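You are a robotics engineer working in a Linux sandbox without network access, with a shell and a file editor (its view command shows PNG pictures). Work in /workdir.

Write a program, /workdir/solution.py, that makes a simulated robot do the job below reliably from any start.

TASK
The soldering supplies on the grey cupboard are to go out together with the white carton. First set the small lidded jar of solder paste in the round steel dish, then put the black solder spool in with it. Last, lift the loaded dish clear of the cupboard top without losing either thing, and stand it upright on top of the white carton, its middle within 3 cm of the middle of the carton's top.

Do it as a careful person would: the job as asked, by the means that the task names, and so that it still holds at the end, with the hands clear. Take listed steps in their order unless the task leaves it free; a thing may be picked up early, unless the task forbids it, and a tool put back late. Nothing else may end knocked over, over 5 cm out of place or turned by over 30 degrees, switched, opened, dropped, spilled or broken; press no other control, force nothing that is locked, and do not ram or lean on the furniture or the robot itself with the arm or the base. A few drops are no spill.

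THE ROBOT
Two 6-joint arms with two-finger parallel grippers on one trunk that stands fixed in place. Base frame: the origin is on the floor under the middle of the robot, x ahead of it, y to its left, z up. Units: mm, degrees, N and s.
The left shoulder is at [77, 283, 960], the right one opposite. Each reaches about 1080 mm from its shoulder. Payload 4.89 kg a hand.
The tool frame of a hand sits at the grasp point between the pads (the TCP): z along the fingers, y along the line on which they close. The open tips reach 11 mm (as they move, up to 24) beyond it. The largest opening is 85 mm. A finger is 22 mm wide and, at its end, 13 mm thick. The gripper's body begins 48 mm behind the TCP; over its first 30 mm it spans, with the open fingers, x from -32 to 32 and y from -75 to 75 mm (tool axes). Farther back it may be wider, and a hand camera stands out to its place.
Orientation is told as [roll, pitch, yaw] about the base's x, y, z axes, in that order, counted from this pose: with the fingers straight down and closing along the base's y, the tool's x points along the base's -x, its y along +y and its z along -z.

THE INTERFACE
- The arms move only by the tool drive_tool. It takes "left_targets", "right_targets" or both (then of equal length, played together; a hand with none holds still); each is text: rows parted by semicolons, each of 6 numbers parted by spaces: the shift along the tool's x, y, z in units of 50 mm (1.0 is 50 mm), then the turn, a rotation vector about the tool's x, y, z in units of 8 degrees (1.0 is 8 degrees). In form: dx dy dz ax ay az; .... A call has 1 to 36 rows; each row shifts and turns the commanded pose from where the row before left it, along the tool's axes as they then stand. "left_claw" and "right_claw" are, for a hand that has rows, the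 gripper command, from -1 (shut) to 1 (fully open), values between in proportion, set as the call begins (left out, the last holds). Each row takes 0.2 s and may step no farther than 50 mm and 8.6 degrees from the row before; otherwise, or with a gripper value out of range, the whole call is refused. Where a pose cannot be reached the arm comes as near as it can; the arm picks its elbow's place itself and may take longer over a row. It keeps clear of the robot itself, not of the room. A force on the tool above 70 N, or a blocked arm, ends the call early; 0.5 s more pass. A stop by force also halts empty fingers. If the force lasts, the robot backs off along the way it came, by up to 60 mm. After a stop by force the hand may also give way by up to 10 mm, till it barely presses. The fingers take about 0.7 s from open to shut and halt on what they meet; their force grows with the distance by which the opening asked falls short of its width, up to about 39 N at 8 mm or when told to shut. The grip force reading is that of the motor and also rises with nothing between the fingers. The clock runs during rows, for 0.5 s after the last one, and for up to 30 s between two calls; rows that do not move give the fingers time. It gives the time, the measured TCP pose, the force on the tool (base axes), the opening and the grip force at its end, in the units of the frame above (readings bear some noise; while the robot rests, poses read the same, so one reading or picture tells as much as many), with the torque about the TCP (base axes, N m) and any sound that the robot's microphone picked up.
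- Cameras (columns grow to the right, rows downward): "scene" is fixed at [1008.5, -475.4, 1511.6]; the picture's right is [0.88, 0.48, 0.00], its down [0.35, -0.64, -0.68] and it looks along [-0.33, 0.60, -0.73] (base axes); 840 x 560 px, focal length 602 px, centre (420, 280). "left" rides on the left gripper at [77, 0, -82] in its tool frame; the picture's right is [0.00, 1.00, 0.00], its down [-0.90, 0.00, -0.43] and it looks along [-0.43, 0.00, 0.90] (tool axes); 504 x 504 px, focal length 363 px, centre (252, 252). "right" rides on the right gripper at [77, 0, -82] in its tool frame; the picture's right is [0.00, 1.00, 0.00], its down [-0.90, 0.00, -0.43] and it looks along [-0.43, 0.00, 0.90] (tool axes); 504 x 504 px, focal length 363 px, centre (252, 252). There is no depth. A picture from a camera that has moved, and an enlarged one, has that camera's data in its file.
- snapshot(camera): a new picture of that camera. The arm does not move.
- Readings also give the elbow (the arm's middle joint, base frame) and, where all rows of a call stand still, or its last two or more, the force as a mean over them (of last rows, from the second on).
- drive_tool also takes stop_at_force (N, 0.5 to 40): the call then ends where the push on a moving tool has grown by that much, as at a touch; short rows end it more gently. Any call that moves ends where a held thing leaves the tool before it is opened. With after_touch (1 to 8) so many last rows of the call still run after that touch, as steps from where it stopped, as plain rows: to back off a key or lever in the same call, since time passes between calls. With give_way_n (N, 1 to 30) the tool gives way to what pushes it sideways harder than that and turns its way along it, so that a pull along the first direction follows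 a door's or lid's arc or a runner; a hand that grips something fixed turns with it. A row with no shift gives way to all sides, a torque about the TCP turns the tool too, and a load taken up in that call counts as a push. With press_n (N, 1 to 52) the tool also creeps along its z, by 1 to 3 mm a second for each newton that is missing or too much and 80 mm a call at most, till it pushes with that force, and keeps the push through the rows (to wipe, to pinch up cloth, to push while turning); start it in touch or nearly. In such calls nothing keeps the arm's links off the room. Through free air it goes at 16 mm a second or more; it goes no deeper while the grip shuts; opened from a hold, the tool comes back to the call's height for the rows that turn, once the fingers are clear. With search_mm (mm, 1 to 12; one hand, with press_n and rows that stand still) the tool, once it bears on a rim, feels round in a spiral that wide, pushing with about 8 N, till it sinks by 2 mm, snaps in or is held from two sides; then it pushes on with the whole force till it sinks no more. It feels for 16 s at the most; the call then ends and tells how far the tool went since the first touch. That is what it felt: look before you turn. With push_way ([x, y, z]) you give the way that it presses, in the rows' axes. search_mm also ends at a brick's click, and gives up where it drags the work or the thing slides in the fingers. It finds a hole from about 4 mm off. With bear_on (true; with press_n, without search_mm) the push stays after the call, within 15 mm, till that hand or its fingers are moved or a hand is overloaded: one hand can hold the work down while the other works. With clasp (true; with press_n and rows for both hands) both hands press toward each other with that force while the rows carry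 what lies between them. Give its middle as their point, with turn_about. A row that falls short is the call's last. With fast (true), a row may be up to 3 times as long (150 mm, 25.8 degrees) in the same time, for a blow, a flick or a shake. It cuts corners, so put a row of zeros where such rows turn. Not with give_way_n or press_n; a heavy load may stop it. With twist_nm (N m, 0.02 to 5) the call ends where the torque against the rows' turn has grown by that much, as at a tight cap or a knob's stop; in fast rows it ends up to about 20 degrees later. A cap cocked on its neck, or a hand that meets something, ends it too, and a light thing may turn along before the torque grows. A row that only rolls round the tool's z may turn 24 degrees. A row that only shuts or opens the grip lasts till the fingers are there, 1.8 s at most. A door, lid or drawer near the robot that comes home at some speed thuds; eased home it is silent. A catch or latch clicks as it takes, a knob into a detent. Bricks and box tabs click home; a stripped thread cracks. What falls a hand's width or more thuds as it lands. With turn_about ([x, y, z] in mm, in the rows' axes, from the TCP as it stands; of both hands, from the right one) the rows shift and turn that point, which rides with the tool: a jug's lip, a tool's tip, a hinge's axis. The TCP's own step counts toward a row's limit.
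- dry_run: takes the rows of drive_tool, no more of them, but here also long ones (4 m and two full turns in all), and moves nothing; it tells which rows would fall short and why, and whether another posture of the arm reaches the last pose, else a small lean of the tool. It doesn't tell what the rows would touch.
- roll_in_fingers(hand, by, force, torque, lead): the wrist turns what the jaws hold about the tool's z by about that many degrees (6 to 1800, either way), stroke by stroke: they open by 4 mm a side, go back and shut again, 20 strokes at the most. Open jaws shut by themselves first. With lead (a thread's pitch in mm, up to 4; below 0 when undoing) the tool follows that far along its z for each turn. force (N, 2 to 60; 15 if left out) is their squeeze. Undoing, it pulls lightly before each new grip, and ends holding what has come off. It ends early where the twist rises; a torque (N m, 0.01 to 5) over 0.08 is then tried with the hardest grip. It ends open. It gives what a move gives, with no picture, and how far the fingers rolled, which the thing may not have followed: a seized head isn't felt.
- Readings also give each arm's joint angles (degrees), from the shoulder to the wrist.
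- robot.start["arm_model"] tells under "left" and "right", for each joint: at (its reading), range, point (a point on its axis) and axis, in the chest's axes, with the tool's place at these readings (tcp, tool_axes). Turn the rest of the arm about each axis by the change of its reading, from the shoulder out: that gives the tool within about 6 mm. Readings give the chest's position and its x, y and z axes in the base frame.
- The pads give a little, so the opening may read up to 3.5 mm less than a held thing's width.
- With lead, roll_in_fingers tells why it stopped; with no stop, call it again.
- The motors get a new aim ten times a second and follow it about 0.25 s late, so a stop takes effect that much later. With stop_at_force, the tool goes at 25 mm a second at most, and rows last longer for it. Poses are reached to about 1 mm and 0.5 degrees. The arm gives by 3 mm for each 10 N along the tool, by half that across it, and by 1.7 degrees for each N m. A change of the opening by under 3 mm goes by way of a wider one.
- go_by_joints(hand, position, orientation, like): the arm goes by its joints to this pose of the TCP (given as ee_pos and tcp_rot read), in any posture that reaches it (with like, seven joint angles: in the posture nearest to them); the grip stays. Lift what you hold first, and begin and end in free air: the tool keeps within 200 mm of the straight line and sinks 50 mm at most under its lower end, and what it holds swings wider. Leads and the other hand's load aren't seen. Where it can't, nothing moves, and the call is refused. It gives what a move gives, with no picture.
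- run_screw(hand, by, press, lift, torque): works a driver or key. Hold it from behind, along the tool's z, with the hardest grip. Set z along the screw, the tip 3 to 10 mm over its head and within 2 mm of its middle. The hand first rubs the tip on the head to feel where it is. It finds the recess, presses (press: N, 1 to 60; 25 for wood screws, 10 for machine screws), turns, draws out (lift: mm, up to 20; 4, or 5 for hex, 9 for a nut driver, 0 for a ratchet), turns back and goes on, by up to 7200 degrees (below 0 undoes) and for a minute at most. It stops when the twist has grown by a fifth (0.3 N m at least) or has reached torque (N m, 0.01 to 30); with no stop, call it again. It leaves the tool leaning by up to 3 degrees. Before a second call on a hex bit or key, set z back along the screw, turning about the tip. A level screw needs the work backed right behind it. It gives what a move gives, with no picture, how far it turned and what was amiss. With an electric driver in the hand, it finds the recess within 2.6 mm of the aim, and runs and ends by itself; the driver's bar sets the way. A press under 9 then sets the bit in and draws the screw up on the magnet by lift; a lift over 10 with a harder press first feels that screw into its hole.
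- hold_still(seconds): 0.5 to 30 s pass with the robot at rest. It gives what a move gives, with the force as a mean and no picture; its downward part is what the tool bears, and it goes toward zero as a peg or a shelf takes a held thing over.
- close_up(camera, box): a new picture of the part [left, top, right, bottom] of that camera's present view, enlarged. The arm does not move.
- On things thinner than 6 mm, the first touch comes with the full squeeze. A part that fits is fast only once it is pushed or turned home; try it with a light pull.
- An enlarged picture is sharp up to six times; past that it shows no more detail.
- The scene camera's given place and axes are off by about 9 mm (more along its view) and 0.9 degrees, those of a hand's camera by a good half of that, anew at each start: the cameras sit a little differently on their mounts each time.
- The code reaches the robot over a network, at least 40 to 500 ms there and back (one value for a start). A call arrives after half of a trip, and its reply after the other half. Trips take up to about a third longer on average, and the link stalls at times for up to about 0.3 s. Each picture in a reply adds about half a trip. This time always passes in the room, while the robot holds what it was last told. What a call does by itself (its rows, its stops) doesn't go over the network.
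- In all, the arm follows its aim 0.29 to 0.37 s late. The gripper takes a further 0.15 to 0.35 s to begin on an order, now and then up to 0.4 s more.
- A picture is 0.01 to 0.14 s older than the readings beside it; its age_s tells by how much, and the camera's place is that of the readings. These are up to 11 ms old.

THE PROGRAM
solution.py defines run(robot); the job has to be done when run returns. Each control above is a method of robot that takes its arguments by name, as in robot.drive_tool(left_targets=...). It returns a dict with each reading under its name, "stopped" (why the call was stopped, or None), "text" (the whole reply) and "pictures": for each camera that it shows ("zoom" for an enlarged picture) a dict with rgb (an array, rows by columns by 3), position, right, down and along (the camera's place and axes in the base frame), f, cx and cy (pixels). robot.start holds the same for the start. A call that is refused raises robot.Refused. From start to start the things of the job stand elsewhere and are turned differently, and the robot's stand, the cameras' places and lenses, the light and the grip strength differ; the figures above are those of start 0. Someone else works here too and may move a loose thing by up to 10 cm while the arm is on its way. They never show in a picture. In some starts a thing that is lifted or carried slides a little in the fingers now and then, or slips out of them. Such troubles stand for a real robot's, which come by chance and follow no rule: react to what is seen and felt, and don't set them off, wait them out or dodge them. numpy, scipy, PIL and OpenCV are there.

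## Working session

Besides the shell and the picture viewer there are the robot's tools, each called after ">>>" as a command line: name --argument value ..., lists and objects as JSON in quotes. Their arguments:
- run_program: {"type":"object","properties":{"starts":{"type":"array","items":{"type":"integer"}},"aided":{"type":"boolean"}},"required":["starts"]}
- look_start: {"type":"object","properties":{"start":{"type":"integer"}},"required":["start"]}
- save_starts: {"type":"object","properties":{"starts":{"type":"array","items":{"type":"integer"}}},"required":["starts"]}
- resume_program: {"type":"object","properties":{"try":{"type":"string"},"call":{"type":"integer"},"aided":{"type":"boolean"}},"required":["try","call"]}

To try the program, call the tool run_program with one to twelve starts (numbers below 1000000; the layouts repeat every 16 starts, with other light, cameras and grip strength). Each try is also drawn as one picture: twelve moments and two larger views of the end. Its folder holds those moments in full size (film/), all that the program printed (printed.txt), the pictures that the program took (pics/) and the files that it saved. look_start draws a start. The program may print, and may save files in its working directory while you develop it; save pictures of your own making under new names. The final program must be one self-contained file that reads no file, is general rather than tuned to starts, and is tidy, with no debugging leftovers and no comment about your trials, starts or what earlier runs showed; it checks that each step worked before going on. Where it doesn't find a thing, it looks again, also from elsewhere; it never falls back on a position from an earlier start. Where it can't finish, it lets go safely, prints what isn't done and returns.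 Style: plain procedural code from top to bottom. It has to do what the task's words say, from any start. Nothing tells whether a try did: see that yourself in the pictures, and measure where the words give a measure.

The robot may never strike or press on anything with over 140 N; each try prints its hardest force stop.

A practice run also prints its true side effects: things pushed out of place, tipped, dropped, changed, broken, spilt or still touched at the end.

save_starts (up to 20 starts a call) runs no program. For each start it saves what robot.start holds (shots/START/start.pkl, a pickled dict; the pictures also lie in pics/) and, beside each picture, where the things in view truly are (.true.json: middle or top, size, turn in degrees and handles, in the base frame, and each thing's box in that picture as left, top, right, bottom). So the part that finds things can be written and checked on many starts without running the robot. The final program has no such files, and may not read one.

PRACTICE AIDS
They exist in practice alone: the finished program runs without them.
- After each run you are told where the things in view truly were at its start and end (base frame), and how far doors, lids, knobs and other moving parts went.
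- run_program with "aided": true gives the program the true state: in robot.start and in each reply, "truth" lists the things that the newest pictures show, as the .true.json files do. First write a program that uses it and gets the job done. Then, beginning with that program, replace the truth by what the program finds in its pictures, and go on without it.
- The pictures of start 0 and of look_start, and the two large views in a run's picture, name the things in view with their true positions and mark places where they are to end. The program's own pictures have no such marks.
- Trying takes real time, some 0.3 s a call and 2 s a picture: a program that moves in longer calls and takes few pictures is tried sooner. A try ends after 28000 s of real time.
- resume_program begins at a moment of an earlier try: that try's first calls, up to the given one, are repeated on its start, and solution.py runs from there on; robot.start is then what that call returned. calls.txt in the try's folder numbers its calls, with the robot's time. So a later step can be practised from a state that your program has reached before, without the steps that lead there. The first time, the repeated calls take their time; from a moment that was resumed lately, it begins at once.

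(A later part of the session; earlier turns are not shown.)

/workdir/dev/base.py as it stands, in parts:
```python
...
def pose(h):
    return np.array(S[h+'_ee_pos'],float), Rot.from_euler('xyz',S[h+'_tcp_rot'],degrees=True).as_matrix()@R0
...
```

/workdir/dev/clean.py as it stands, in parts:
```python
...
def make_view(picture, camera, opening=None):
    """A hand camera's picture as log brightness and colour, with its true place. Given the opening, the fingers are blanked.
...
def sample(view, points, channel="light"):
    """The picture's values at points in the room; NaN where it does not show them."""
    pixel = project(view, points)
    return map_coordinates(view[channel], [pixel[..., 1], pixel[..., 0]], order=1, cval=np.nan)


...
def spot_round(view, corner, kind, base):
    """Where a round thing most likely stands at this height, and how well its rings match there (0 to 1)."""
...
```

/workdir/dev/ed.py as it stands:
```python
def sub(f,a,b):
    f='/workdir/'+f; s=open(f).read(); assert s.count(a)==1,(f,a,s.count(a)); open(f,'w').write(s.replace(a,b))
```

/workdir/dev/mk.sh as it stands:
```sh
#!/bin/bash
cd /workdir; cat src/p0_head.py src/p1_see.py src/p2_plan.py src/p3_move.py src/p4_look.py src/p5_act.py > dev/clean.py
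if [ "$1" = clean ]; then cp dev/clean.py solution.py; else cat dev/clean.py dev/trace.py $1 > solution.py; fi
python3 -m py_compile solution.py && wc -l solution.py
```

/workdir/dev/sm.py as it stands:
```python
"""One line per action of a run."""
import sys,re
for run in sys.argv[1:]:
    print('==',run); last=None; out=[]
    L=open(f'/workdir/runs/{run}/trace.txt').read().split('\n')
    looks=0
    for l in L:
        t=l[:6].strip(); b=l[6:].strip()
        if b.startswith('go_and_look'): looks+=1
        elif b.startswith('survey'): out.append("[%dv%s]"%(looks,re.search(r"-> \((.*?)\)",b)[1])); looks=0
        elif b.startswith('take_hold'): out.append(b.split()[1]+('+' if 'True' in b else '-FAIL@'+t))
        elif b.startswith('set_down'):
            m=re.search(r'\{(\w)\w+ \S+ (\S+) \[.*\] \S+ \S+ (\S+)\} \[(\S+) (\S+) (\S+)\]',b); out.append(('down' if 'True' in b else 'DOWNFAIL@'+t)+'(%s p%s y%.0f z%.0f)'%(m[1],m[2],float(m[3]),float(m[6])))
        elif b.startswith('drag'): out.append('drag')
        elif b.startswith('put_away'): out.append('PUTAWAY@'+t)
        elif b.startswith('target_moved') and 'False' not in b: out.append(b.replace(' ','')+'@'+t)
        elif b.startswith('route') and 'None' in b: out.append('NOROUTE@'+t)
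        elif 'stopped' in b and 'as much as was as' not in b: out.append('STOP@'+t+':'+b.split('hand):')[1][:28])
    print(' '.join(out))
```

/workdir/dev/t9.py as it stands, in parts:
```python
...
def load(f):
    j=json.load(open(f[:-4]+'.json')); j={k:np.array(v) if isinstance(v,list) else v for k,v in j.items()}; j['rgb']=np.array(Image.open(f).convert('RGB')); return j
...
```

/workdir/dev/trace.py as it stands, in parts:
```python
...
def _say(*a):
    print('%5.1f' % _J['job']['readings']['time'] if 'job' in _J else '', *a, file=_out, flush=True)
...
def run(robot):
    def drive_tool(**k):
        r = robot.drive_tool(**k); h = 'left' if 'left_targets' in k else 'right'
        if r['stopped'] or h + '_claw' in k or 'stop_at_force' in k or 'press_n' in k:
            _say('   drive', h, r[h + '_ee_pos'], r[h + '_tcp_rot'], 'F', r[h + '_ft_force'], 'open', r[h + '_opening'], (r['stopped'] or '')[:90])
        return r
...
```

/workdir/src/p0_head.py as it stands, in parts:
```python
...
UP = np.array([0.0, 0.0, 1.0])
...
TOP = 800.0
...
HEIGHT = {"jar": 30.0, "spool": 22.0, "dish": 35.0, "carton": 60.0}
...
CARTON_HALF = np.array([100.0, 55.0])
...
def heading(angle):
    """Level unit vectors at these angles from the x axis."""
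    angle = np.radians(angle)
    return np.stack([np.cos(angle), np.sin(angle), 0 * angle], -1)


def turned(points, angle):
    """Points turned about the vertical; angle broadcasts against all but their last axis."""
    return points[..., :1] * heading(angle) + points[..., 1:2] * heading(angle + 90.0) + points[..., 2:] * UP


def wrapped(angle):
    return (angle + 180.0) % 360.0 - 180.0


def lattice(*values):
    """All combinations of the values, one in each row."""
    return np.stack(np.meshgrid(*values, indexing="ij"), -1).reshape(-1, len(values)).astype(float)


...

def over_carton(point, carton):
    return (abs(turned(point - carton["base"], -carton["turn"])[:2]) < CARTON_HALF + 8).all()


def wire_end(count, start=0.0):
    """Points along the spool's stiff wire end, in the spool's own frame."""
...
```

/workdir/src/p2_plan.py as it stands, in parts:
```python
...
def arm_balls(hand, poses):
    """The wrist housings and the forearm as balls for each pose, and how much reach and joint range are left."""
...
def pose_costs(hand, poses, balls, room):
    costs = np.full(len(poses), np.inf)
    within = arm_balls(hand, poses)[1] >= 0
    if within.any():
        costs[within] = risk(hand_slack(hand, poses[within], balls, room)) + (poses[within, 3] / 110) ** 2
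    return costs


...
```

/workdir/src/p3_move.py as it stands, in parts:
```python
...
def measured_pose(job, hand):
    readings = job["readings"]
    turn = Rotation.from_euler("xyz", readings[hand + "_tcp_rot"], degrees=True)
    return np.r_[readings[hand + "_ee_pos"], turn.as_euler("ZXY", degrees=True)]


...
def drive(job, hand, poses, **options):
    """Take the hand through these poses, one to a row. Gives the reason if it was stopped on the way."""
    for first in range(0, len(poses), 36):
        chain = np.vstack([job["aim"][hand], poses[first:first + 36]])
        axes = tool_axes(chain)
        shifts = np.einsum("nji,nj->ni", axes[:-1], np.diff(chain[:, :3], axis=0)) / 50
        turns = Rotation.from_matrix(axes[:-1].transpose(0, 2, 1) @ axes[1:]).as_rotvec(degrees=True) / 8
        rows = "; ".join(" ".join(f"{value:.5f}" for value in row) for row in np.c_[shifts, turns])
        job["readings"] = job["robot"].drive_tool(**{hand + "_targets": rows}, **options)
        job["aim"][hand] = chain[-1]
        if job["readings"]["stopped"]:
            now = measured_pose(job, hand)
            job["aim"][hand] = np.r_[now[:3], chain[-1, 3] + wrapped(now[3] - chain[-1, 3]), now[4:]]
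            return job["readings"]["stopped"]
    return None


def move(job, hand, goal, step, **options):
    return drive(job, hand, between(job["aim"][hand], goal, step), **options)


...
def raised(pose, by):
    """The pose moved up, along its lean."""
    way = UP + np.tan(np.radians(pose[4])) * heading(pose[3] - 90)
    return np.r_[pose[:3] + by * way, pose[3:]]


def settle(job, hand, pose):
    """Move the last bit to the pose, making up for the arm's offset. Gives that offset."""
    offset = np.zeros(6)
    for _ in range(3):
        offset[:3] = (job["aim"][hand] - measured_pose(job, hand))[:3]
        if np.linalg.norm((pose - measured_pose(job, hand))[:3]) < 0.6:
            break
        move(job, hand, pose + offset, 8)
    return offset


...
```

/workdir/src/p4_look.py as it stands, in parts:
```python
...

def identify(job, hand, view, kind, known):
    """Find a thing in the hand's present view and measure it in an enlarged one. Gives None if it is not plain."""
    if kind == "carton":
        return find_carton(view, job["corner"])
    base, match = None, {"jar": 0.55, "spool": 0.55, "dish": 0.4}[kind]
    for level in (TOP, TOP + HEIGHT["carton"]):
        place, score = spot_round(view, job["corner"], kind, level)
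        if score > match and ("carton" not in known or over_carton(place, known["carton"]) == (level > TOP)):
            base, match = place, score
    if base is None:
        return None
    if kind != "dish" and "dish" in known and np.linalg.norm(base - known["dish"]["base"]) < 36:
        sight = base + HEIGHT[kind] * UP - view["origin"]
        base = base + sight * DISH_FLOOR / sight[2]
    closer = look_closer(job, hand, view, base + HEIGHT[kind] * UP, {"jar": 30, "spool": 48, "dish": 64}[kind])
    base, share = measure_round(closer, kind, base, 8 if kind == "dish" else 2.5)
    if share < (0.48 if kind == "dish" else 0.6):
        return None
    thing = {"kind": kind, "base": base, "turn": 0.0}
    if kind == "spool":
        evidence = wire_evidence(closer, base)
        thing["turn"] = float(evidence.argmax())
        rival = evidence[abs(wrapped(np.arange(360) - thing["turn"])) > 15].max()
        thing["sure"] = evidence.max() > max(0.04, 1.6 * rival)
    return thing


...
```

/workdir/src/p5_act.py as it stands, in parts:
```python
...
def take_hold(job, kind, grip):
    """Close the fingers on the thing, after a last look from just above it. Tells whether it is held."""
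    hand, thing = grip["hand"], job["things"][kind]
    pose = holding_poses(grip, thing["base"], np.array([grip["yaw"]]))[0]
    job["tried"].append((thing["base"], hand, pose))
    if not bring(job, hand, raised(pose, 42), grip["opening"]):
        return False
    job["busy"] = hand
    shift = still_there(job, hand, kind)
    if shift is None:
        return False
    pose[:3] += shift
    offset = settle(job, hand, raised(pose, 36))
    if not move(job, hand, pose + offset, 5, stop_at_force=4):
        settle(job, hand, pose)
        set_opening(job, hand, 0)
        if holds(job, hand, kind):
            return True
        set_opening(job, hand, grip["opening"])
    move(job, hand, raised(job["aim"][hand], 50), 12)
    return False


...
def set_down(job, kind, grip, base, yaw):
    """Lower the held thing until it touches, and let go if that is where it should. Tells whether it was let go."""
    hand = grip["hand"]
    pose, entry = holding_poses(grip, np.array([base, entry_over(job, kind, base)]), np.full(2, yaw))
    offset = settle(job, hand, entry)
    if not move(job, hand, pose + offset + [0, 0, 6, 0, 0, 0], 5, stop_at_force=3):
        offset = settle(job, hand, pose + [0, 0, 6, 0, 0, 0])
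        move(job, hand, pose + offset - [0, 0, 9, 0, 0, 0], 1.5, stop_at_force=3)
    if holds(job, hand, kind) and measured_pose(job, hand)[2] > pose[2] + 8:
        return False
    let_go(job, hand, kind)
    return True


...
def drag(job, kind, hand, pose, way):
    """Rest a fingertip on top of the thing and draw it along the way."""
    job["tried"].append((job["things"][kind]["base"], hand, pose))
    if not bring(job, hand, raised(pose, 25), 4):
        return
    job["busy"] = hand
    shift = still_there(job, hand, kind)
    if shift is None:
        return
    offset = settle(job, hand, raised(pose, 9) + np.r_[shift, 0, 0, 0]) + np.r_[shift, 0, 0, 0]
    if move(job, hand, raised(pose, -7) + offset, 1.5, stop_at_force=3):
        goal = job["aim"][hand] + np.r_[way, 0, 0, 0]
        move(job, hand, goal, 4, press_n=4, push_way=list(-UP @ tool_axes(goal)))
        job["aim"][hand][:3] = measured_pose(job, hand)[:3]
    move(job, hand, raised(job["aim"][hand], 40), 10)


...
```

```bash
cd /workdir && cat > solution.py <<'E'
def run(robot):
    print(robot.start['text'][560:1500]); print(robot.start['stopped'], [k for k in robot.start])
    r=robot.drive_tool(right_targets="0 0 0 0 0 0; 0 0 0 0 0 0"); print(r['right_ee_pos'], r['text'][560:900])
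    r=robot.drive_tool(right_targets="0 0 -0.3 0 0 0; 0 0 -0.3 0 0 0; 0 0 0.3 0 0 0; 0 0 0.3 0 0 0"); print(r['right_ee_pos'], r['text'][560:1200])
    r=robot.drive_tool(right_targets="0 0 -0.08 0 0 0"); print(r['right_ee_pos'], r['text'][560:1200])
    r=robot.drive_tool(right_targets="0 0 0.5 0 0 0"); print(r['right_ee_pos'], r['text'][560:1200])
E
```

```text
(no output)
```

>>> resume_program --try "021_start119" --call 126 --aided true

```text
start 119: the program ran to its end; ended at 179 s after 4 calls; force stops 0; side effects: none; picture: runs/023_start119/film.png
truly, at the start (base frame, mm): solder paste jar middle [920.0, 100.0, 814.0], turned -90.0 degrees; steel dish middle [823.0, -4.0, 818.0], turned 78.0 degrees; solder spool middle [844.0, 118.0, 815.0], turned -5.0 degrees; sealed carton of phone screens middle [830.0, -190.0, 830.0], turned -90.0 degrees; flat battery middle [850.0, 210.0, 802.0], turned -94.0 degrees
truly, at the end (base frame, mm): solder paste jar middle [816.0, -2.0, 818.0], turned -108.0 degrees; steel dish middle [833.0, -6.0, 818.0], turned 74.0 degrees; solder spool middle [826.0, 72.0, 817.0], turned -38.0 degrees; sealed carton of phone screens middle [830.0, -190.0, 830.0], turned -90.0 degrees; lid middle [816.0, -2.0, 829.0], turned -108.0 degrees; battery charger middle [990.0, -110.0, 813.0], turned -90.0 degrees; sockets drawer middle [1069.0, 27.0, 922.0], slid to -0.0 (shut 0.0, open 113.0); picks drawer middle [1069.0, 27.0, 870.0], slid to 0.0 (shut 0.0, open 113.0); shields drawer middle [1069.0, 27.0, 974.0], slid to -0.0 (shut 0.0, open 113.0); odds drawer middle [1069.0, 27.0, 818.0], slid to -0.0 (shut 0.0, open 113.0); buzzers drawer middle [1069.0, 27.0, 1026.0], slid to 0.0 (shut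 0.0, open 113.0); antennas drawer middle [1069.0, 116.0, 922.0], slid to -0.0 (shut 0.0, open 113.0); lenses drawer middle [1069.0, 116.0, 870.0], slid to -0.0 (shut 0.0, open 113.0); flex strips drawer middle [1069.0, 116.0, 974.0], slid to 0.0 (shut 0.0, open 113.0); flat battery middle [850.0, 210.0, 802.0], turned -94.0 degrees; clips drawer middle [1069.0, 116.0, 818.0], slid to 0.0 (shut 0.0, open 113.0)
truly, parts that move: minus contact pin slides from 0 (shut) to 3 (open) mm: -0 at the start, -0 to -0 on the way, -0 at the end; sockets drawer slides from 0 (shut) to 113 (open) mm: -0 at the start, -0 to -0 on the way, -0 at the end; picks drawer slides from 0 (shut) to 113 (open) mm: 0 at the start, 0 to 0 on the way, 0 at the end; shields drawer slides from 0 (shut) to 113 (open) mm: -0 at the start, -0 to -0 on the way, -0 at the end; odds drawer slides from 0 (shut) to 113 (open) mm: -0 at the start, -0 to -0 on the way, -0 at the end; buzzers drawer slides from 0 (shut) to 113 (open) mm: 0 at the start, 0 to 0 on the way, 0 at the end; antennas drawer slides from 0 (shut) to 113 (open) mm: -0 at the start, -0 to -0 on the way, -0 at the end; lenses drawer slides from 0 (shut) to 113 (open) mm: -0 at the start, -0 to -0 on the way, -0 at the end
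t hand out of reach, approached as far as the arm can: row 2 (row 2: joint 3 at its end (1 is at the shoulder); short by 10.0 mm and 0.0 degrees)
right joints allow a turn about the tool's z of: [210.0, -140.0]
chest position: [0.1, -0.0, 959.9]
chest axes: [[1.0, 0.0, -0.0001], [0.0, 1.0, 0.0], [0.0001, 0.0, 1.0]]
None ['stopped', 'text', 'time', 'left_ee_pos', 'left_tcp_rot', 'left_ft_force', 'left_moment', 'left_opening', 'left_grip_force', 'left_joint angles', 'left_elbow', 'right_ee_pos', 'right_tcp_rot', 'right_ft_force', 'right_moment', 'right_opening', 'right_grip_force', 'right_joint angles', 'right_elbow', 'right hand out of reach, approached as far as the arm can', "right joints allow a turn about the tool's z of", 'chest position', 'chest axes', 'truth', 'pictures', 'arm_model']
[860.4, -37.1, 921.2] 4.9, 73.6, 0.0, 3.5, 72.9, 82.9, -35.4]
right_elbow: [448.4, -305.7, 1079.6]
right joints allow a turn about the tool's z of: [210.0, -140.0]
chest position: [-0.0, -0.0, 959.9]
chest axes: [[1.0, 0.0, 0.0], [0.0, 1.0, 0.0], [0.0, 0.0, 1.0]]
[859.7, -38.5, 929.6] ght hand out of reach, approached as far as the arm can: row 1 (row 1: joint 3 at its end (1 is at the shoulder); short by 7.0 mm and 0.0 degrees)
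right joints allow a turn about the tool's z of: [210.0, -140.0]
chest position: [-0.0, -0.0, 959.9]
chest axes: [[1.0, 0.0, 0.0], [0.0, 1.0, 0.0], [0.0, 0.0, 1.0]]
[859.3, -38.6, 933.4] ght joints allow a turn about the tool's z of: [210.0, -140.0]
chest position: [-0.0, -0.0, 959.9]
chest axes: [[1.0, 0.0, 0.0], [0.0, 1.0, 0.0], [0.0, 0.0, 1.0]]
[857.9, -36.6, 909.3] right joints allow a turn about the tool's z of: [210.0, -140.0]
chest position: [-0.0, -0.0, 959.9]
chest axes: [[1.0, 0.0, 0.0001], [0.0, 1.0, 0.0], [-0.0001, 0.0, 1.0]]
```

```bash
cd /workdir && cat > /tmp/e.py <<'E'
exec(open('dev/ed.py').read())
sub('src/p3_move.py','''    """Take the hand through these poses, one to a row. Gives the reason if it was stopped on the way."""''','''    """Take the hand through these poses, one to a row. Tells whether it was stopped or fell short on the way."""''')
sub('src/p3_move.py','''        job["aim"][hand] = chain[-1]
        if job["readings"]["stopped"]:
            now = measured_pose(job, hand)
            job["aim"][hand] = np.r_[now[:3], chain[-1, 3] + wrapped(now[3] - chain[-1, 3]), now[4:]]
            return job["readings"]["stopped"]
    return None
''','''        job["aim"][hand] = chain[-1]
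        miss = measured_pose(job, hand) - chain[-1]
        if job["readings"]["stopped"] or "out of reach" in job["readings"]["text"] or np.linalg.norm(miss[:3]) > 10:
            job["aim"][hand] = chain[-1] + np.r_[miss[:3], wrapped(miss[3:])]
            return True
    return False
''')
sub('src/p3_move.py','''    """Move the last bit to the pose, making up for the arm's offset. Gives that offset."""
    offset = np.zeros(6)
    for _ in range(3):
        offset[:3] = (job["aim"][hand] - measured_pose(job, hand))[:3]
        if np.linalg.norm((pose - measured_pose(job, hand))[:3]) < 0.6:
            break
        move(job, hand, pose + offset, 8)
    return offset
''','''    """Move the last bit to the pose, counting from where the hand truly is."""
    for _ in range(3):
        job["aim"][hand] = np.r_[measured_pose(job, hand)[:3], job["aim"][hand][3:]]
        if np.linalg.norm((pose - job["aim"][hand])[:3]) < 0.6:
            break
        move(job, hand, pose, 8)
''')
sub('src/p5_act.py','''    offset = settle(job, hand, raised(pose, 36))
    if not move(job, hand, pose + offset, 5, stop_at_force=4):''','''    settle(job, hand, raised(pose, 36))
    if not move(job, hand, pose, 5, stop_at_force=4):''')
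sub('src/p5_act.py','''    offset = settle(job, hand, entry)
    if not move(job, hand, pose + offset + [0, 0, 6, 0, 0, 0], 5, stop_at_force=3):
        offset = settle(job, hand, pose + [0, 0, 6, 0, 0, 0])
        move(job, hand, pose + offset - [0, 0, 9, 0, 0, 0], 1.5, stop_at_force=3)''','''    settle(job, hand, entry)
    if not move(job, hand, pose + [0, 0, 6, 0, 0, 0], 5, stop_at_force=3):
        settle(job, hand, pose + [0, 0, 6, 0, 0, 0])
        move(job, hand, pose - [0, 0, 9, 0, 0, 0], 1.5, stop_at_force=3)''')
sub('src/p5_act.py','''    offset = settle(job, hand, raised(pose, 9) + np.r_[shift, 0, 0, 0]) + np.r_[shift, 0, 0, 0]
    if move(job, hand, raised(pose, -7) + offset, 1.5, stop_at_force=3):''','''    pose = pose + np.r_[shift, 0, 0, 0]
    settle(job, hand, raised(pose, 9))
    if move(job, hand, raised(pose, -7), 1.5, stop_at_force=3):''')
sub('src/p2_plan.py','''    costs = np.full(len(poses), np.inf)
    within = arm_balls(hand, poses)[1] >= 0''','''    """The risk of each pose. The arm must also be able to rise from it."""
    costs = np.full(len(poses), np.inf)
    within = arm_balls(hand, poses + [0, 0, 60, 0, 0, 0])[1] >= 0''')
sub('src/p4_look.py','''    for level in (TOP, TOP + HEIGHT["carton"]):
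        place, score = spot_round(view, job["corner"], kind, level)
        if score > match and ("carton" not in known or over_carton(place, known["carton"]) == (level > TOP)):
            base, match = place, score
''','''    for level in (TOP, TOP + HEIGHT["dish"], TOP + HEIGHT["carton"]):
        place, score = spot_round(view, job["corner"], kind, level)
        if score > match and could_stand(place, known):
            base, match = place, score
''')
sub('src/p4_look.py','''def identify(job''','''def could_stand(base, known):
    """Whether something at this base would rest on the cupboard, the dish's rim or the carton, as far as these are known."""
    if base[2] == TOP + HEIGHT["dish"]:
        return "dish" in known and np.linalg.norm(base - known["dish"]["base"]) < 75
    if "carton" not in known:
        return True
    offset = turned(base - known["carton"]["base"], -known["carton"]["turn"])
    return (abs(offset[:2]) < CARTON_HALF + 8).all() == (base[2] > TOP)


def identify(job''')
sub('src/p0_head.py','''def over_carton(point, carton):
    return (abs(turned(point - carton["base"], -carton["turn"])[:2]) < CARTON_HALF + 8).all()


''','')
sub('src/p4_look.py','''np.linalg.norm(base - known["dish"]["base"]) < 36:''','''np.linalg.norm(base - known["dish"]["base"]) < 34:''')
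sub('dev/trace.py',"""if r['stopped'] or h + '_claw'""","""if 'out of reach' in r['text']: _say('   SHORT', h, r['text'].split('out of reach')[1][:140])
        if r['stopped'] or h + '_claw'""")
sub('dev/sm.py',"""        elif b.startswith('drag')""","""        elif b.startswith('SHORT'): out.append('SHORT@'+t)
        elif b.startswith('drag')""")
E
python3 /tmp/e.py; dev/mk.sh; cat > dev/t19.py <<'E'
import sys,pickle,glob,numpy as np
sys.path.insert(0,'dev'); from clean import *
rows=[]
for f in sorted(glob.glob('runs/01[5-9]*/log.pkl')+glob.glob('runs/021*/log.pkl')):
    D=pickle.load(open(f,'rb'))
    for p in D['log']:
        if p['call']!='snapshot' or 'truth' not in p or p['opening']<80: continue
        T={t['name']:t for t in p['truth']}; h=p['args']['camera']
        if 'steel dish' not in T or h not in D['mount']: continue
        d=np.array(T['steel dish']['centre'])-[0,0,18]
        v=make_view(p['pictures'][h],D['mount'][h],p['opening'])
        ray=d-v['origin']
        if -ray[2]/np.linalg.norm(ray)<0.85: continue
        P=lattice(np.arange(-44,45,2),np.arange(-44,45,2),[20]); P=P[np.hypot(P[:,0],P[:,1])<42]
        L=sample(v,d+P); W=sample(v,d+P,'warmth')
        if not np.isfinite(L).all(): continue
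        ring=d+35*UP+68*heading(np.arange(0,360,10.))
        ref=np.nanmedian(v['light']); wref=np.nanmedian(v['warmth'])
        ins=lambda n: n in T and np.hypot(*(np.array(T[n]['centre'])-d)[:2])<40 and T[n]['centre'][2]-d[2]<40
        hi=np.percentile(L,75)
        rows.append((f.split('/')[1],p['time'],ins('solder paste jar'),ins('solder spool'),T.get('solder spool',{}).get('tilt'),4*(L<ref-0.7).sum(),4*(L<hi-0.8).sum(),4*((L<hi-0.7)&(W<np.median(W)+0.12)).sum(),4*(W>np.median(W)+0.25).sum()))
for j,s in ((0,0),(1,0),(1,1)):
    A=np.array([r[5:] for r in rows if r[2]==j and r[3]==s]); print('jar',j,'spool',s,len(A)); print(np.percentile(A,[0,5,50,95,100],axis=0).T)
for r in rows:
    if r[3] and r[4]>5: print(r)
E
python3 dev/t19.py
```

```text
1139 solution.py
jar 0 spool 0 45
[[  0.    0.    0.    0.    0. ]
 [  0.    0.    0.    0.    0. ]
 [  0.    0.    0.   26.4 100. ]
 [  0.    0.    0.    0.    0. ]]
jar 1 spool 0 100
[[  0.    0.   36.  160.4 624. ]
 [  0.    0.   40.  168.4 508. ]
 [  0.    0.   32.  196.6 464. ]
 [116.  128.  204.  260.2 316. ]]
jar 1 spool 1 77
[[ 520.   636.8  852.  1039.2 1500. ]
 [ 356.   610.4  836.  1079.2 1388. ]
 [ 416.   500.   748.  1130.4 1416. ]
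 [  60.   140.   188.   260.   276. ]]
('021_start114', 135.9, np.True_, np.True_, 90, np.int64(520), np.int64(356), np.int64(500), np.int64(188))
('021_start114', 162.4, np.True_, np.True_, 90, np.int64(564), np.int64(372), np.int64(416), np.int64(184))
('021_start114', 167.7, np.True_, np.True_, 90, np.int64(532), np.int64(620), np.int64(772), np.int64(184))
('021_start119', 237.2, np.True_, np.True_, 11, np.int64(1500), np.int64(1388), np.int64(1356), np.int64(168))
('021_start119', 256.2, np.True_, np.True_, 11, np.int64(1208), np.int64(1208), np.int64(1008), np.int64(144))
('021_start119', 261.3, np.True_, np.True_, 11, np.int64(1016), np.int64(1076), np.int64(1112), np.int64(100))
```

```bash
cd /workdir && cat dev/mk.sh && dev/mk.sh && wc -l solution.py dev/clean.py && cat src/p0_head.py src/p1_see.py
```

```text
#!/bin/bash
cd /workdir; cat src/p0_head.py src/p1_see.py src/p2_plan.py src/p3_move.py src/p4_look.py src/p5_act.py > dev/clean.py
if [ "$1" = clean ]; then cp dev/clean.py solution.py; else cat dev/clean.py dev/trace.py $1 > solution.py; fi
python3 -m py_compile solution.py && wc -l solution.py
1139 solution.py
  1139 solution.py
  1087 dev/clean.py
  2226 total
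"""Put the solder paste jar and then the solder spool in the steel dish, and stand the dish on the carton.

Lengths are in mm and angles in degrees, in the base frame unless said otherwise.
A hand pose is [x, y, z, yaw, lean, pitch]; with no lean and a negative pitch the fingers point down and ahead.
A thing is a dict with its kind, the middle of its base and, for the spool and the carton, its turn.
"""
import cv2
import numpy as np
from scipy.ndimage import gaussian_filter1d, map_coordinates
from scipy.optimize import least_squares
from scipy.signal import fftconvolve
from scipy.sparse.csgraph import dijkstra
from scipy.spatial.transform import Rotation

# The robot.
SIDE = {"left": 1, "right": -1}
FINGERS_DOWN = np.diag([-1.0, 1.0, -1.0])
CAMERA_AXES = np.array([[0, 1, 0], [-0.9028, 0, -0.4301], [-0.4301, 0, 0.9028]]).T
WIDE_OPEN = 85.0
YAWS = np.arange(-200, 201, 10.0)
UP = np.array([0.0, 0.0, 1.0])

# The fixed furniture. Its x and y count from the cupboard's front left corner, which is found in the pictures.
TOP = 800.0
TOP_DEPTH, TOP_WIDTH = 427.0, 800.0
HANDLE_FRONT = 248.0
FURNITURE = [  # x from, x to, y from, y to, top
    (0, TOP_DEPTH, -TOP_WIDTH, 0, TOP),  # cupboard
    (-84, 600, 29, 131, 2500),  # partition
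    (TOP_DEPTH, 600, -1100, 131, 2500),  # back wall
    (264, TOP_DEPTH, -391, -29, 1058),  # drawer cabinet
    (187, 327, -530, -430, 828),  # charger
] + [(HANDLE_FRONT, 265, y - 13, y + 13, 1030) for y in (-343.5, -254.5, -165.5, -76.5)]  # columns of handles
FURNITURE_LINES = [  # one end, other end, way across
    ((0, -760, TOP), (0, -20, TOP), (1, 0, 0)),
    ((19, -760, TOP), (19, -20, TOP), (1, 0, 0)),
    ((30, 0, TOP), (240, 0, TOP), (0, 1, 0)),
    ((1, -400, 300), (1, -400, 790), (0, 1, 0)),
    ((2, -1, 200), (2, -1, 790), (0, 1, 0)),
    ((-84, 28, 150), (-84, 28, 800), (0, 1, 0)),
] + [((267, y, 810), (267, y, 1000), (0, 1, 0)) for y in (-388, -299, -210, -121, -32)]

VANTAGES = [(130, -350, 0), (140, -140, 20), (130, -560, 0),  # x, y looked at, and the hand's yaw
            (190, -330, -30), (60, -280, 45), (170, -520, 30), (130, -700, 0), (200, -100, 0)]

# The things. A ring is an edge on a thing's top: its radius, and 1 if it is brighter outside, -1 inside, 0 either.
HEIGHT = {"jar": 30.0, "spool": 22.0, "dish": 35.0, "carton": 60.0}
RADIUS = {"jar": 17.5, "spool": 20.5, "dish": 50.0}
RINGS = {"jar": [(13.03, 1)], "spool": [(14.94, 1), (19.86, -1)], "dish": [(49.9, 0)]}
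SHOWS_IN = {"jar": "warmth", "spool": "light", "dish": "light"}
GRIPPED_WIDTH = {"jar": 35.0, "spool": 40.5, "dish": 5.5}
CARTON_HALF = np.array([100.0, 55.0])
TAPE_HALF = 16.5
DISH_FLOOR = 4.0
DISH_INSIDE = 46.4
DISH_FLARE = 8.3
WIRE_END = np.array([[21.2, -8.8, 16.2], [28.8, -5.9, 19.4], [39.3, 0.0, 27.0]])  # sticks out of the spool


# ---------------------------------------------------------------- geometry

def heading(angle):
    """Level unit vectors at these angles from the x axis."""
    angle = np.radians(angle)
    return np.stack([np.cos(angle), np.sin(angle), 0 * angle], -1)


def turned(points, angle):
    """Points turned about the vertical; angle broadcasts against all but their last axis."""
    return points[..., :1] * heading(angle) + points[..., 1:2] * heading(angle + 90.0) + points[..., 2:] * UP


def wrapped(angle):
    return (angle + 180.0) % 360.0 - 180.0


def lattice(*values):
    """All combinations of the values, one in each row."""
    return np.stack(np.meshgrid(*values, indexing="ij"), -1).reshape(-1, len(values)).astype(float)


def tool_axes(poses):
    turn = Rotation.from_euler("ZXY", poses[..., 3:].reshape(-1, 3), degrees=True).as_matrix()
    return turn.reshape(poses.shape[:-1] + (3, 3)) @ FINGERS_DOWN


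def fingertip(opening):
    """How far the tips reach beyond the TCP; they swing on links."""
    return np.sqrt(57.15 ** 2 - (opening / 2 - 6) ** 2) - 33.15


def wire_end(count, start=0.0):
    """Points along the spool's stiff wire end, in the spool's own frame."""
    along = np.linspace(start, 2, count)
    return np.column_stack([np.interp(along, [0, 1, 2], column) for column in WIRE_END.T])


# ---------------------------------------------------------------- reading pictures

def make_view(picture, camera, opening=None):
    """A hand camera's picture as log brightness and colour, with its true place. Given the opening, the fingers are blanked.

    The camera has a stated place in the tool frame, and a mount: how far it truly sits off that (shift, turn).
    """
    mount = camera["mount"]
    stated = Rotation.from_matrix(np.column_stack([picture["right"], picture["down"], picture["along"]])).as_matrix()
    tool = stated @ CAMERA_AXES.T
    rgb = cv2.GaussianBlur(np.asarray(picture["rgb"], np.float32), (0, 0), 0.7) + 12
    view = {
        "origin": picture["position"] + stated @ mount[:3],
        "axes": stated @ Rotation.from_rotvec(mount[3:], degrees=True).as_matrix(),
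        "f": picture["f"],
        "centre": np.array([picture["cx"], picture["cy"]]) - 0.5,
        "tool": tool,
        "tcp": picture["position"] - tool @ camera["place"],
        "light": np.log(rgb.mean(2)),
        "warmth": np.log(rgb[..., 0] / rgb[..., 2]),
    }
    if opening is not None:
        hidden = finger_mask(view, opening)
        view["light"][hidden] = view["warmth"][hidden] = np.nan
    return view


def finger_mask(view, opening):
    """The pixels whose rays pass through the fingers or their links."""
    rows, columns = np.indices(view["light"].shape)
    across = (np.stack([columns, rows], -1) - view["centre"]) / view["f"]
    ray = np.dstack([across, np.ones(rows.shape)]) @ view["axes"].T @ view["tool"]
    eye = (view["origin"] - view["tcp"]) @ view["tool"]
    tip = fingertip(opening)
    inward = np.maximum(-ray[..., 0], 1e-6)
    enters = (eye[0] - 13) / inward
    leaves = np.minimum((eye[0] + 13) / inward, (tip + 1.5 - eye[2]) / ray[..., 2])
    thickness = np.where(eye[2] + enters * ray[..., 2] > tip - 36, 16, 45)
    return ((leaves > enters) & (abs(eye[1] + leaves * ray[..., 1]) > opening / 2 - 1.5)
            & (abs(eye[1] + enters * ray[..., 1]) < opening / 2 + thickness))


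def blank_round(view, kind, base):
    """Blank a round thing out of the view."""
    rim = base + (RADIUS[kind] + 3) * heading(np.arange(0, 360, 10.0))
    outline = project(view, np.vstack([rim - 4 * UP, rim + (HEIGHT[kind] + 3) * UP])).clip(-5000, 5000)
    hidden = cv2.fillConvexPoly(np.zeros(view["light"].shape, np.uint8), cv2.convexHull(outline.astype(np.int32)), 1) > 0
    view["light"][hidden] = view["warmth"][hidden] = np.nan


def project(view, points):
    seen = (points - view["origin"]) @ view["axes"]
    return view["centre"] + view["f"] * seen[..., :2] / np.maximum(seen[..., 2:], 1e-3)


def sample(view, points, channel="light"):
    """The picture's values at points in the room; NaN where it does not show them."""
    pixel = project(view, points)
    return map_coordinates(view[channel], [pixel[..., 1], pixel[..., 0]], order=1, cval=np.nan)


def step_across(view, points, across, channel="light"):
    return sample(view, points + across, channel) - sample(view, points - across, channel)


def fit_edges(view, channel, model, guess, signs, reaches, stiffness, facing=UP):
    """Fit model(values) -> (points, normals), an outline in a plane, to the edges near it.

    Gives the values, and for each point of the outline whether it then lies on an edge.
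    """
    values = np.array(guess, float)
    for reach in reaches:
        points, normals = model(values)
        offsets = np.linspace(-1.3 * reach, 1.3 * reach, 53)
        profile = np.exp(sample(view, points[:, None] + normals[:, None] * offsets[:, None], channel))
        slope = gaussian_filter1d(profile, 1.5, axis=1, order=1)[:, 6:-6]
        best = np.nan_to_num(np.where(signs[:, None] == 0, abs(slope), slope * signs[:, None])).argmax(1)
        good = (best > 0) & (best < slope.shape[1] - 1) & np.isfinite(profile).all(1)
        at, normals = (points + normals * offsets[6 + best][:, None])[good], normals[good]
        edge = project(view, at)
        square = (project(view, at + np.cross(facing, normals)) - edge)[:, ::-1] * [1, -1]
        square /= np.sum(square * (project(view, at + normals) - edge), 1, keepdims=True)

        def misses(values):
            return np.sum((edge - project(view, model(values)[0][good])) * square, 1)

        values = least_squares(lambda v: np.r_[np.arctan(misses(v) * 2.5 / reach) * reach / 2.5, (v - guess) * stiffness],
                               values, max_nfev=20).x
    good[good] = abs(misses(values)) < reaches[-1] / 3
    return values, good


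def camera_mount(picture, place, opening):
    """How a hand camera sits off its stated place (shift, turn), from the light strips on its own fingers."""
    view = make_view(picture, {"place": place, "mount": np.zeros(6)})
    tip, half = fingertip(opening), opening / 2
    strips = []
    for side in (-1, 1):
        for z in np.arange(tip - 34, tip - 9, 2.0):
            strips += [(11, side * (half + 1.45), z, 0, side, 0), (11, side * (half + 6.65), z, 0, -side, 0)]
        strips += [(11, side * (half + y), tip - 37.3, 0, 0, 1) for y in np.arange(2.6, 5.6, 0.4)]
    points = view["tcp"] + np.array(strips)[:, :3] @ view["tool"].T
    normals = np.array(strips)[:, 3:] @ view["tool"].T
    inside = view["tcp"] + lattice([11], [-half - 4, half + 4], tip - np.array([7, 21, 35])) @ view["tool"].T
    shifts = lattice(*[np.arange(-span, span + 1, 1.4) for span in (18.2, 18.2, 32.2)])
    moves = (shifts @ view["axes"].T)[:, None]
    steps = np.nan_to_num(step_across(view, points[::3] - moves, 1.2 * normals[::3])).clip(-0.3, 0.3)
    uneven = np.nan_to_num(np.ptp(sample(view, inside - moves), axis=1), nan=0.3).clip(0, 0.3)
    shift = shifts[(steps.mean(1) - uneven / 5).argmax()]

    def as_seen(mount):
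        back = view["axes"] @ Rotation.from_rotvec(mount[3:], degrees=True).as_matrix() @ view["axes"].T
        return view["origin"] + (points - view["origin"] - view["axes"] @ mount[:3]) @ back, normals @ back

    mount, hits = fit_edges(view, "light", as_seen, np.r_[shift, 0, 0, 0], np.ones(len(points)), (2, 1.2, 0.8),
                            np.array([0.02, 0.02, 0.02, 0.2, 0.2, 0.2]), view["tool"][:, 0])
    return mount, hits.mean()


def find_corner(views, guess, spans, step):
    """The cupboard's front left corner near the guess, where the furniture's lines fit best; and how well they fit."""
    points = np.concatenate([np.linspace(start, end, 14) for start, end, _ in FURNITURE_LINES])
    across = (2.5 + 0.7 * step) * np.repeat([way for _, _, way in FURNITURE_LINES], 14, axis=0)
    corners = guess + lattice(*[np.arange(-span, span + 1, step) for span in spans], [0])
    score = 0
    for view in views:
        before, on, after = (sample(view, corners[:, None] + points + across * k) for k in (-1, 0, 1))
        score = score + np.nan_to_num(abs(on - before) + abs(on - after)).clip(0, 0.35).mean(1)
    return corners[score.argmax()], score.max() / len(views)


def plan_view(view, corner, height, step, channel="light"):
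    """The picture as it would look from straight above, true for whatever is at this height; and its places."""
    xs, ys = np.arange(-50, 330, step), np.arange(-TOP_WIDTH - 20, 30, step)
    places = (corner + lattice(xs, ys, [height])).reshape(len(xs), len(ys), 3)
    return sample(view, places, channel), places


def spot_round(view, corner, kind, base):
    """Where a round thing most likely stands at this height, and how well its rings match there (0 to 1)."""
    picture, places = plan_view(view, corner, base + HEIGHT[kind], 1.0, SHOWS_IN[kind])
    down, right = np.gradient(picture)
    slope = np.nan_to_num(down + 1j * right)
    slope /= np.hypot(abs(slope), 0.008 if kind == "dish" else 0.04)
    rows, columns = np.mgrid[-54:55, -54:55]
    outward = rows + 1j * columns
    score = 0
    for radius, sign in RINGS[kind]:
        power = 1 if sign else 2
        ring = np.exp(-0.5 * ((abs(outward) - radius) / (0.6 * power)) ** 2)
        pattern = (sign or 1) * ring * np.exp(-1j * power * np.angle(outward)) / ring.sum()
        score = score + fftconvolve(slope ** power, pattern[::-1, ::-1], "same").real / len(RINGS[kind])
    best = np.unravel_index(score.argmax(), score.shape)
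    return places[best] - HEIGHT[kind] * UP, score[best]


def measure_round(view, kind, base, reach, height_stiffness=1.0):
    """The middle of a round thing's base, from the rings on its top near the guess; and the share of them seen."""
    outward = np.tile(heading(np.arange(0, 360, 5.0)), (len(RINGS[kind]), 1))
    radii, signs = np.repeat(np.array(RINGS[kind]), 72, axis=0).T
    base, hits = fit_edges(view, SHOWS_IN[kind], lambda at: (at + HEIGHT[kind] * UP + radii[:, None] * outward, outward),
                           base, signs, (reach, reach, (reach + 1) / 2, 1, 1), np.array([0.01, 0.01, height_stiffness]))
    return base, hits.mean()


def wire_evidence(view, base):
    """For each turn of the spool, in steps of a degree, how much its wire end shows as a thin line in the view."""
    wire = wire_end(24, 0.3)
    turns = np.arange(360.0)[:, None]
    points = base + turned(wire, turns)
    across = np.cross(turned(np.gradient(wire, axis=0), turns), points - view["origin"])
    across /= np.linalg.norm(across, axis=-1, keepdims=True)
    light = sample(view, points[..., None, :] + across[..., None, :] * np.linspace(-1.8, 1.8, 13)[:, None])
    before, on, after = light[..., :-6], light[..., 3:-3], light[..., 6:]
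    ridge = np.maximum(np.minimum(on - before, on - after), np.minimum(before - on, after - on))
    ridge = np.nan_to_num(ridge).clip(0, 0.15)
    return np.stack(np.split(ridge, 3, axis=1)).mean(2).max(-1).mean(0)


def find_carton(view, corner):
    """The carton, by the orange tape that runs along the middle of its top; None unless an end of it is plain."""
    height = TOP + HEIGHT["carton"]
    warmth, places = plan_view(view, corner, height, 4.0, "warmth")
    orange = np.nan_to_num(4 * (warmth - np.nanmedian(warmth)) - 1).clip(-0.5, 1)
    around = lattice(*[np.arange(-128, 129, 4)] * 2, [0]).reshape(65, 65, 3)
    options = []
    for turn in np.arange(0, 180, 3.0):
        along, across = abs(np.moveaxis(turned(around, -turn), -1, 0)[:2])
        on_tape = (along < CARTON_HALF[0]) & (across < TAPE_HALF)
        beside = (along < CARTON_HALF[0] + 16) & (across < CARTON_HALF[1]) & ~on_tape
        score = fftconvolve(orange, on_tape, "same") - fftconvolve(orange.clip(0, 1), beside, "same")
        options.append((score.max(), *places.reshape(-1, 3)[score.argmax(), :2], turn))
    sides = [(x, side * TAPE_HALF, 0, 0, side, 0) for x in np.linspace(-96, 96, 30) for side in (-1, 1)]
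    ends = [(side * CARTON_HALF[0], y, 0, side, 0, 0) for y in np.linspace(-12, 12, 15) for side in (-1, 1)]
    outline = np.array(sides + ends, float)
    (x, y, turn), hits = fit_edges(
        view, "warmth", lambda v: ([v[0], v[1], height] + turned(outline[:, :3], v[2]), turned(outline[:, 3:], v[2])),
        max(options)[1:], -np.ones(len(outline)), (12, 6, 3), np.full(3, 0.02))
    if hits[:len(sides)].sum() < 5 or hits[len(sides):].reshape(-1, 2).sum(0).max() < 8:
        return None
    return {"kind": "carton", "base": np.array([x, y, TOP]), "turn": turn}


def tape_in_place(view, carton):
    """Whether what shows of the carton's top has its tape just where it was."""
    places = lattice(np.arange(-120, 121, 3), np.arange(-48, 49, 3), [HEIGHT["carton"]])
    warmth = sample(view, carton["base"] + turned(places, carton["turn"]), "warmth")
    off_tape = (abs(places[:, :2]) - [CARTON_HALF[0], TAPE_HALF]).max(1)
    on, beside = (warmth[np.isfinite(warmth) & part] for part in (off_tape < -4, off_tape > 5))
    if min(len(on), len(beside)) < 8:
        return False
    orange = np.median(beside) + 0.25
    return np.mean(on > orange) > 0.85 and np.mean(beside > orange) < 0.04


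def bare_places(view, corner):
    """Places on the cupboard top where the view shows nothing but its plain grey for 28 mm around."""
    light, places = plan_view(view, corner, TOP, 2.0)
    warmth = plan_view(view, corner, TOP, 2.0, "warmth")[0]
    inward = places[..., 0] - corner[0]
    on_top = (inward > 20) & (inward < HANDLE_FRONT - 25) & (abs(places[..., 1] - corner[1] + TOP_WIDTH / 2) < 380)
    plain = on_top & (np.hypot(*np.gradient(light)) < 0.06) & (abs(warmth - np.nanmedian(warmth)) < 0.15)
    free = 2 * cv2.distanceTransform(plain.astype(np.uint8), cv2.DIST_L2, 5)
    return places[::8, ::8][free[::8, ::8] > 28]
```

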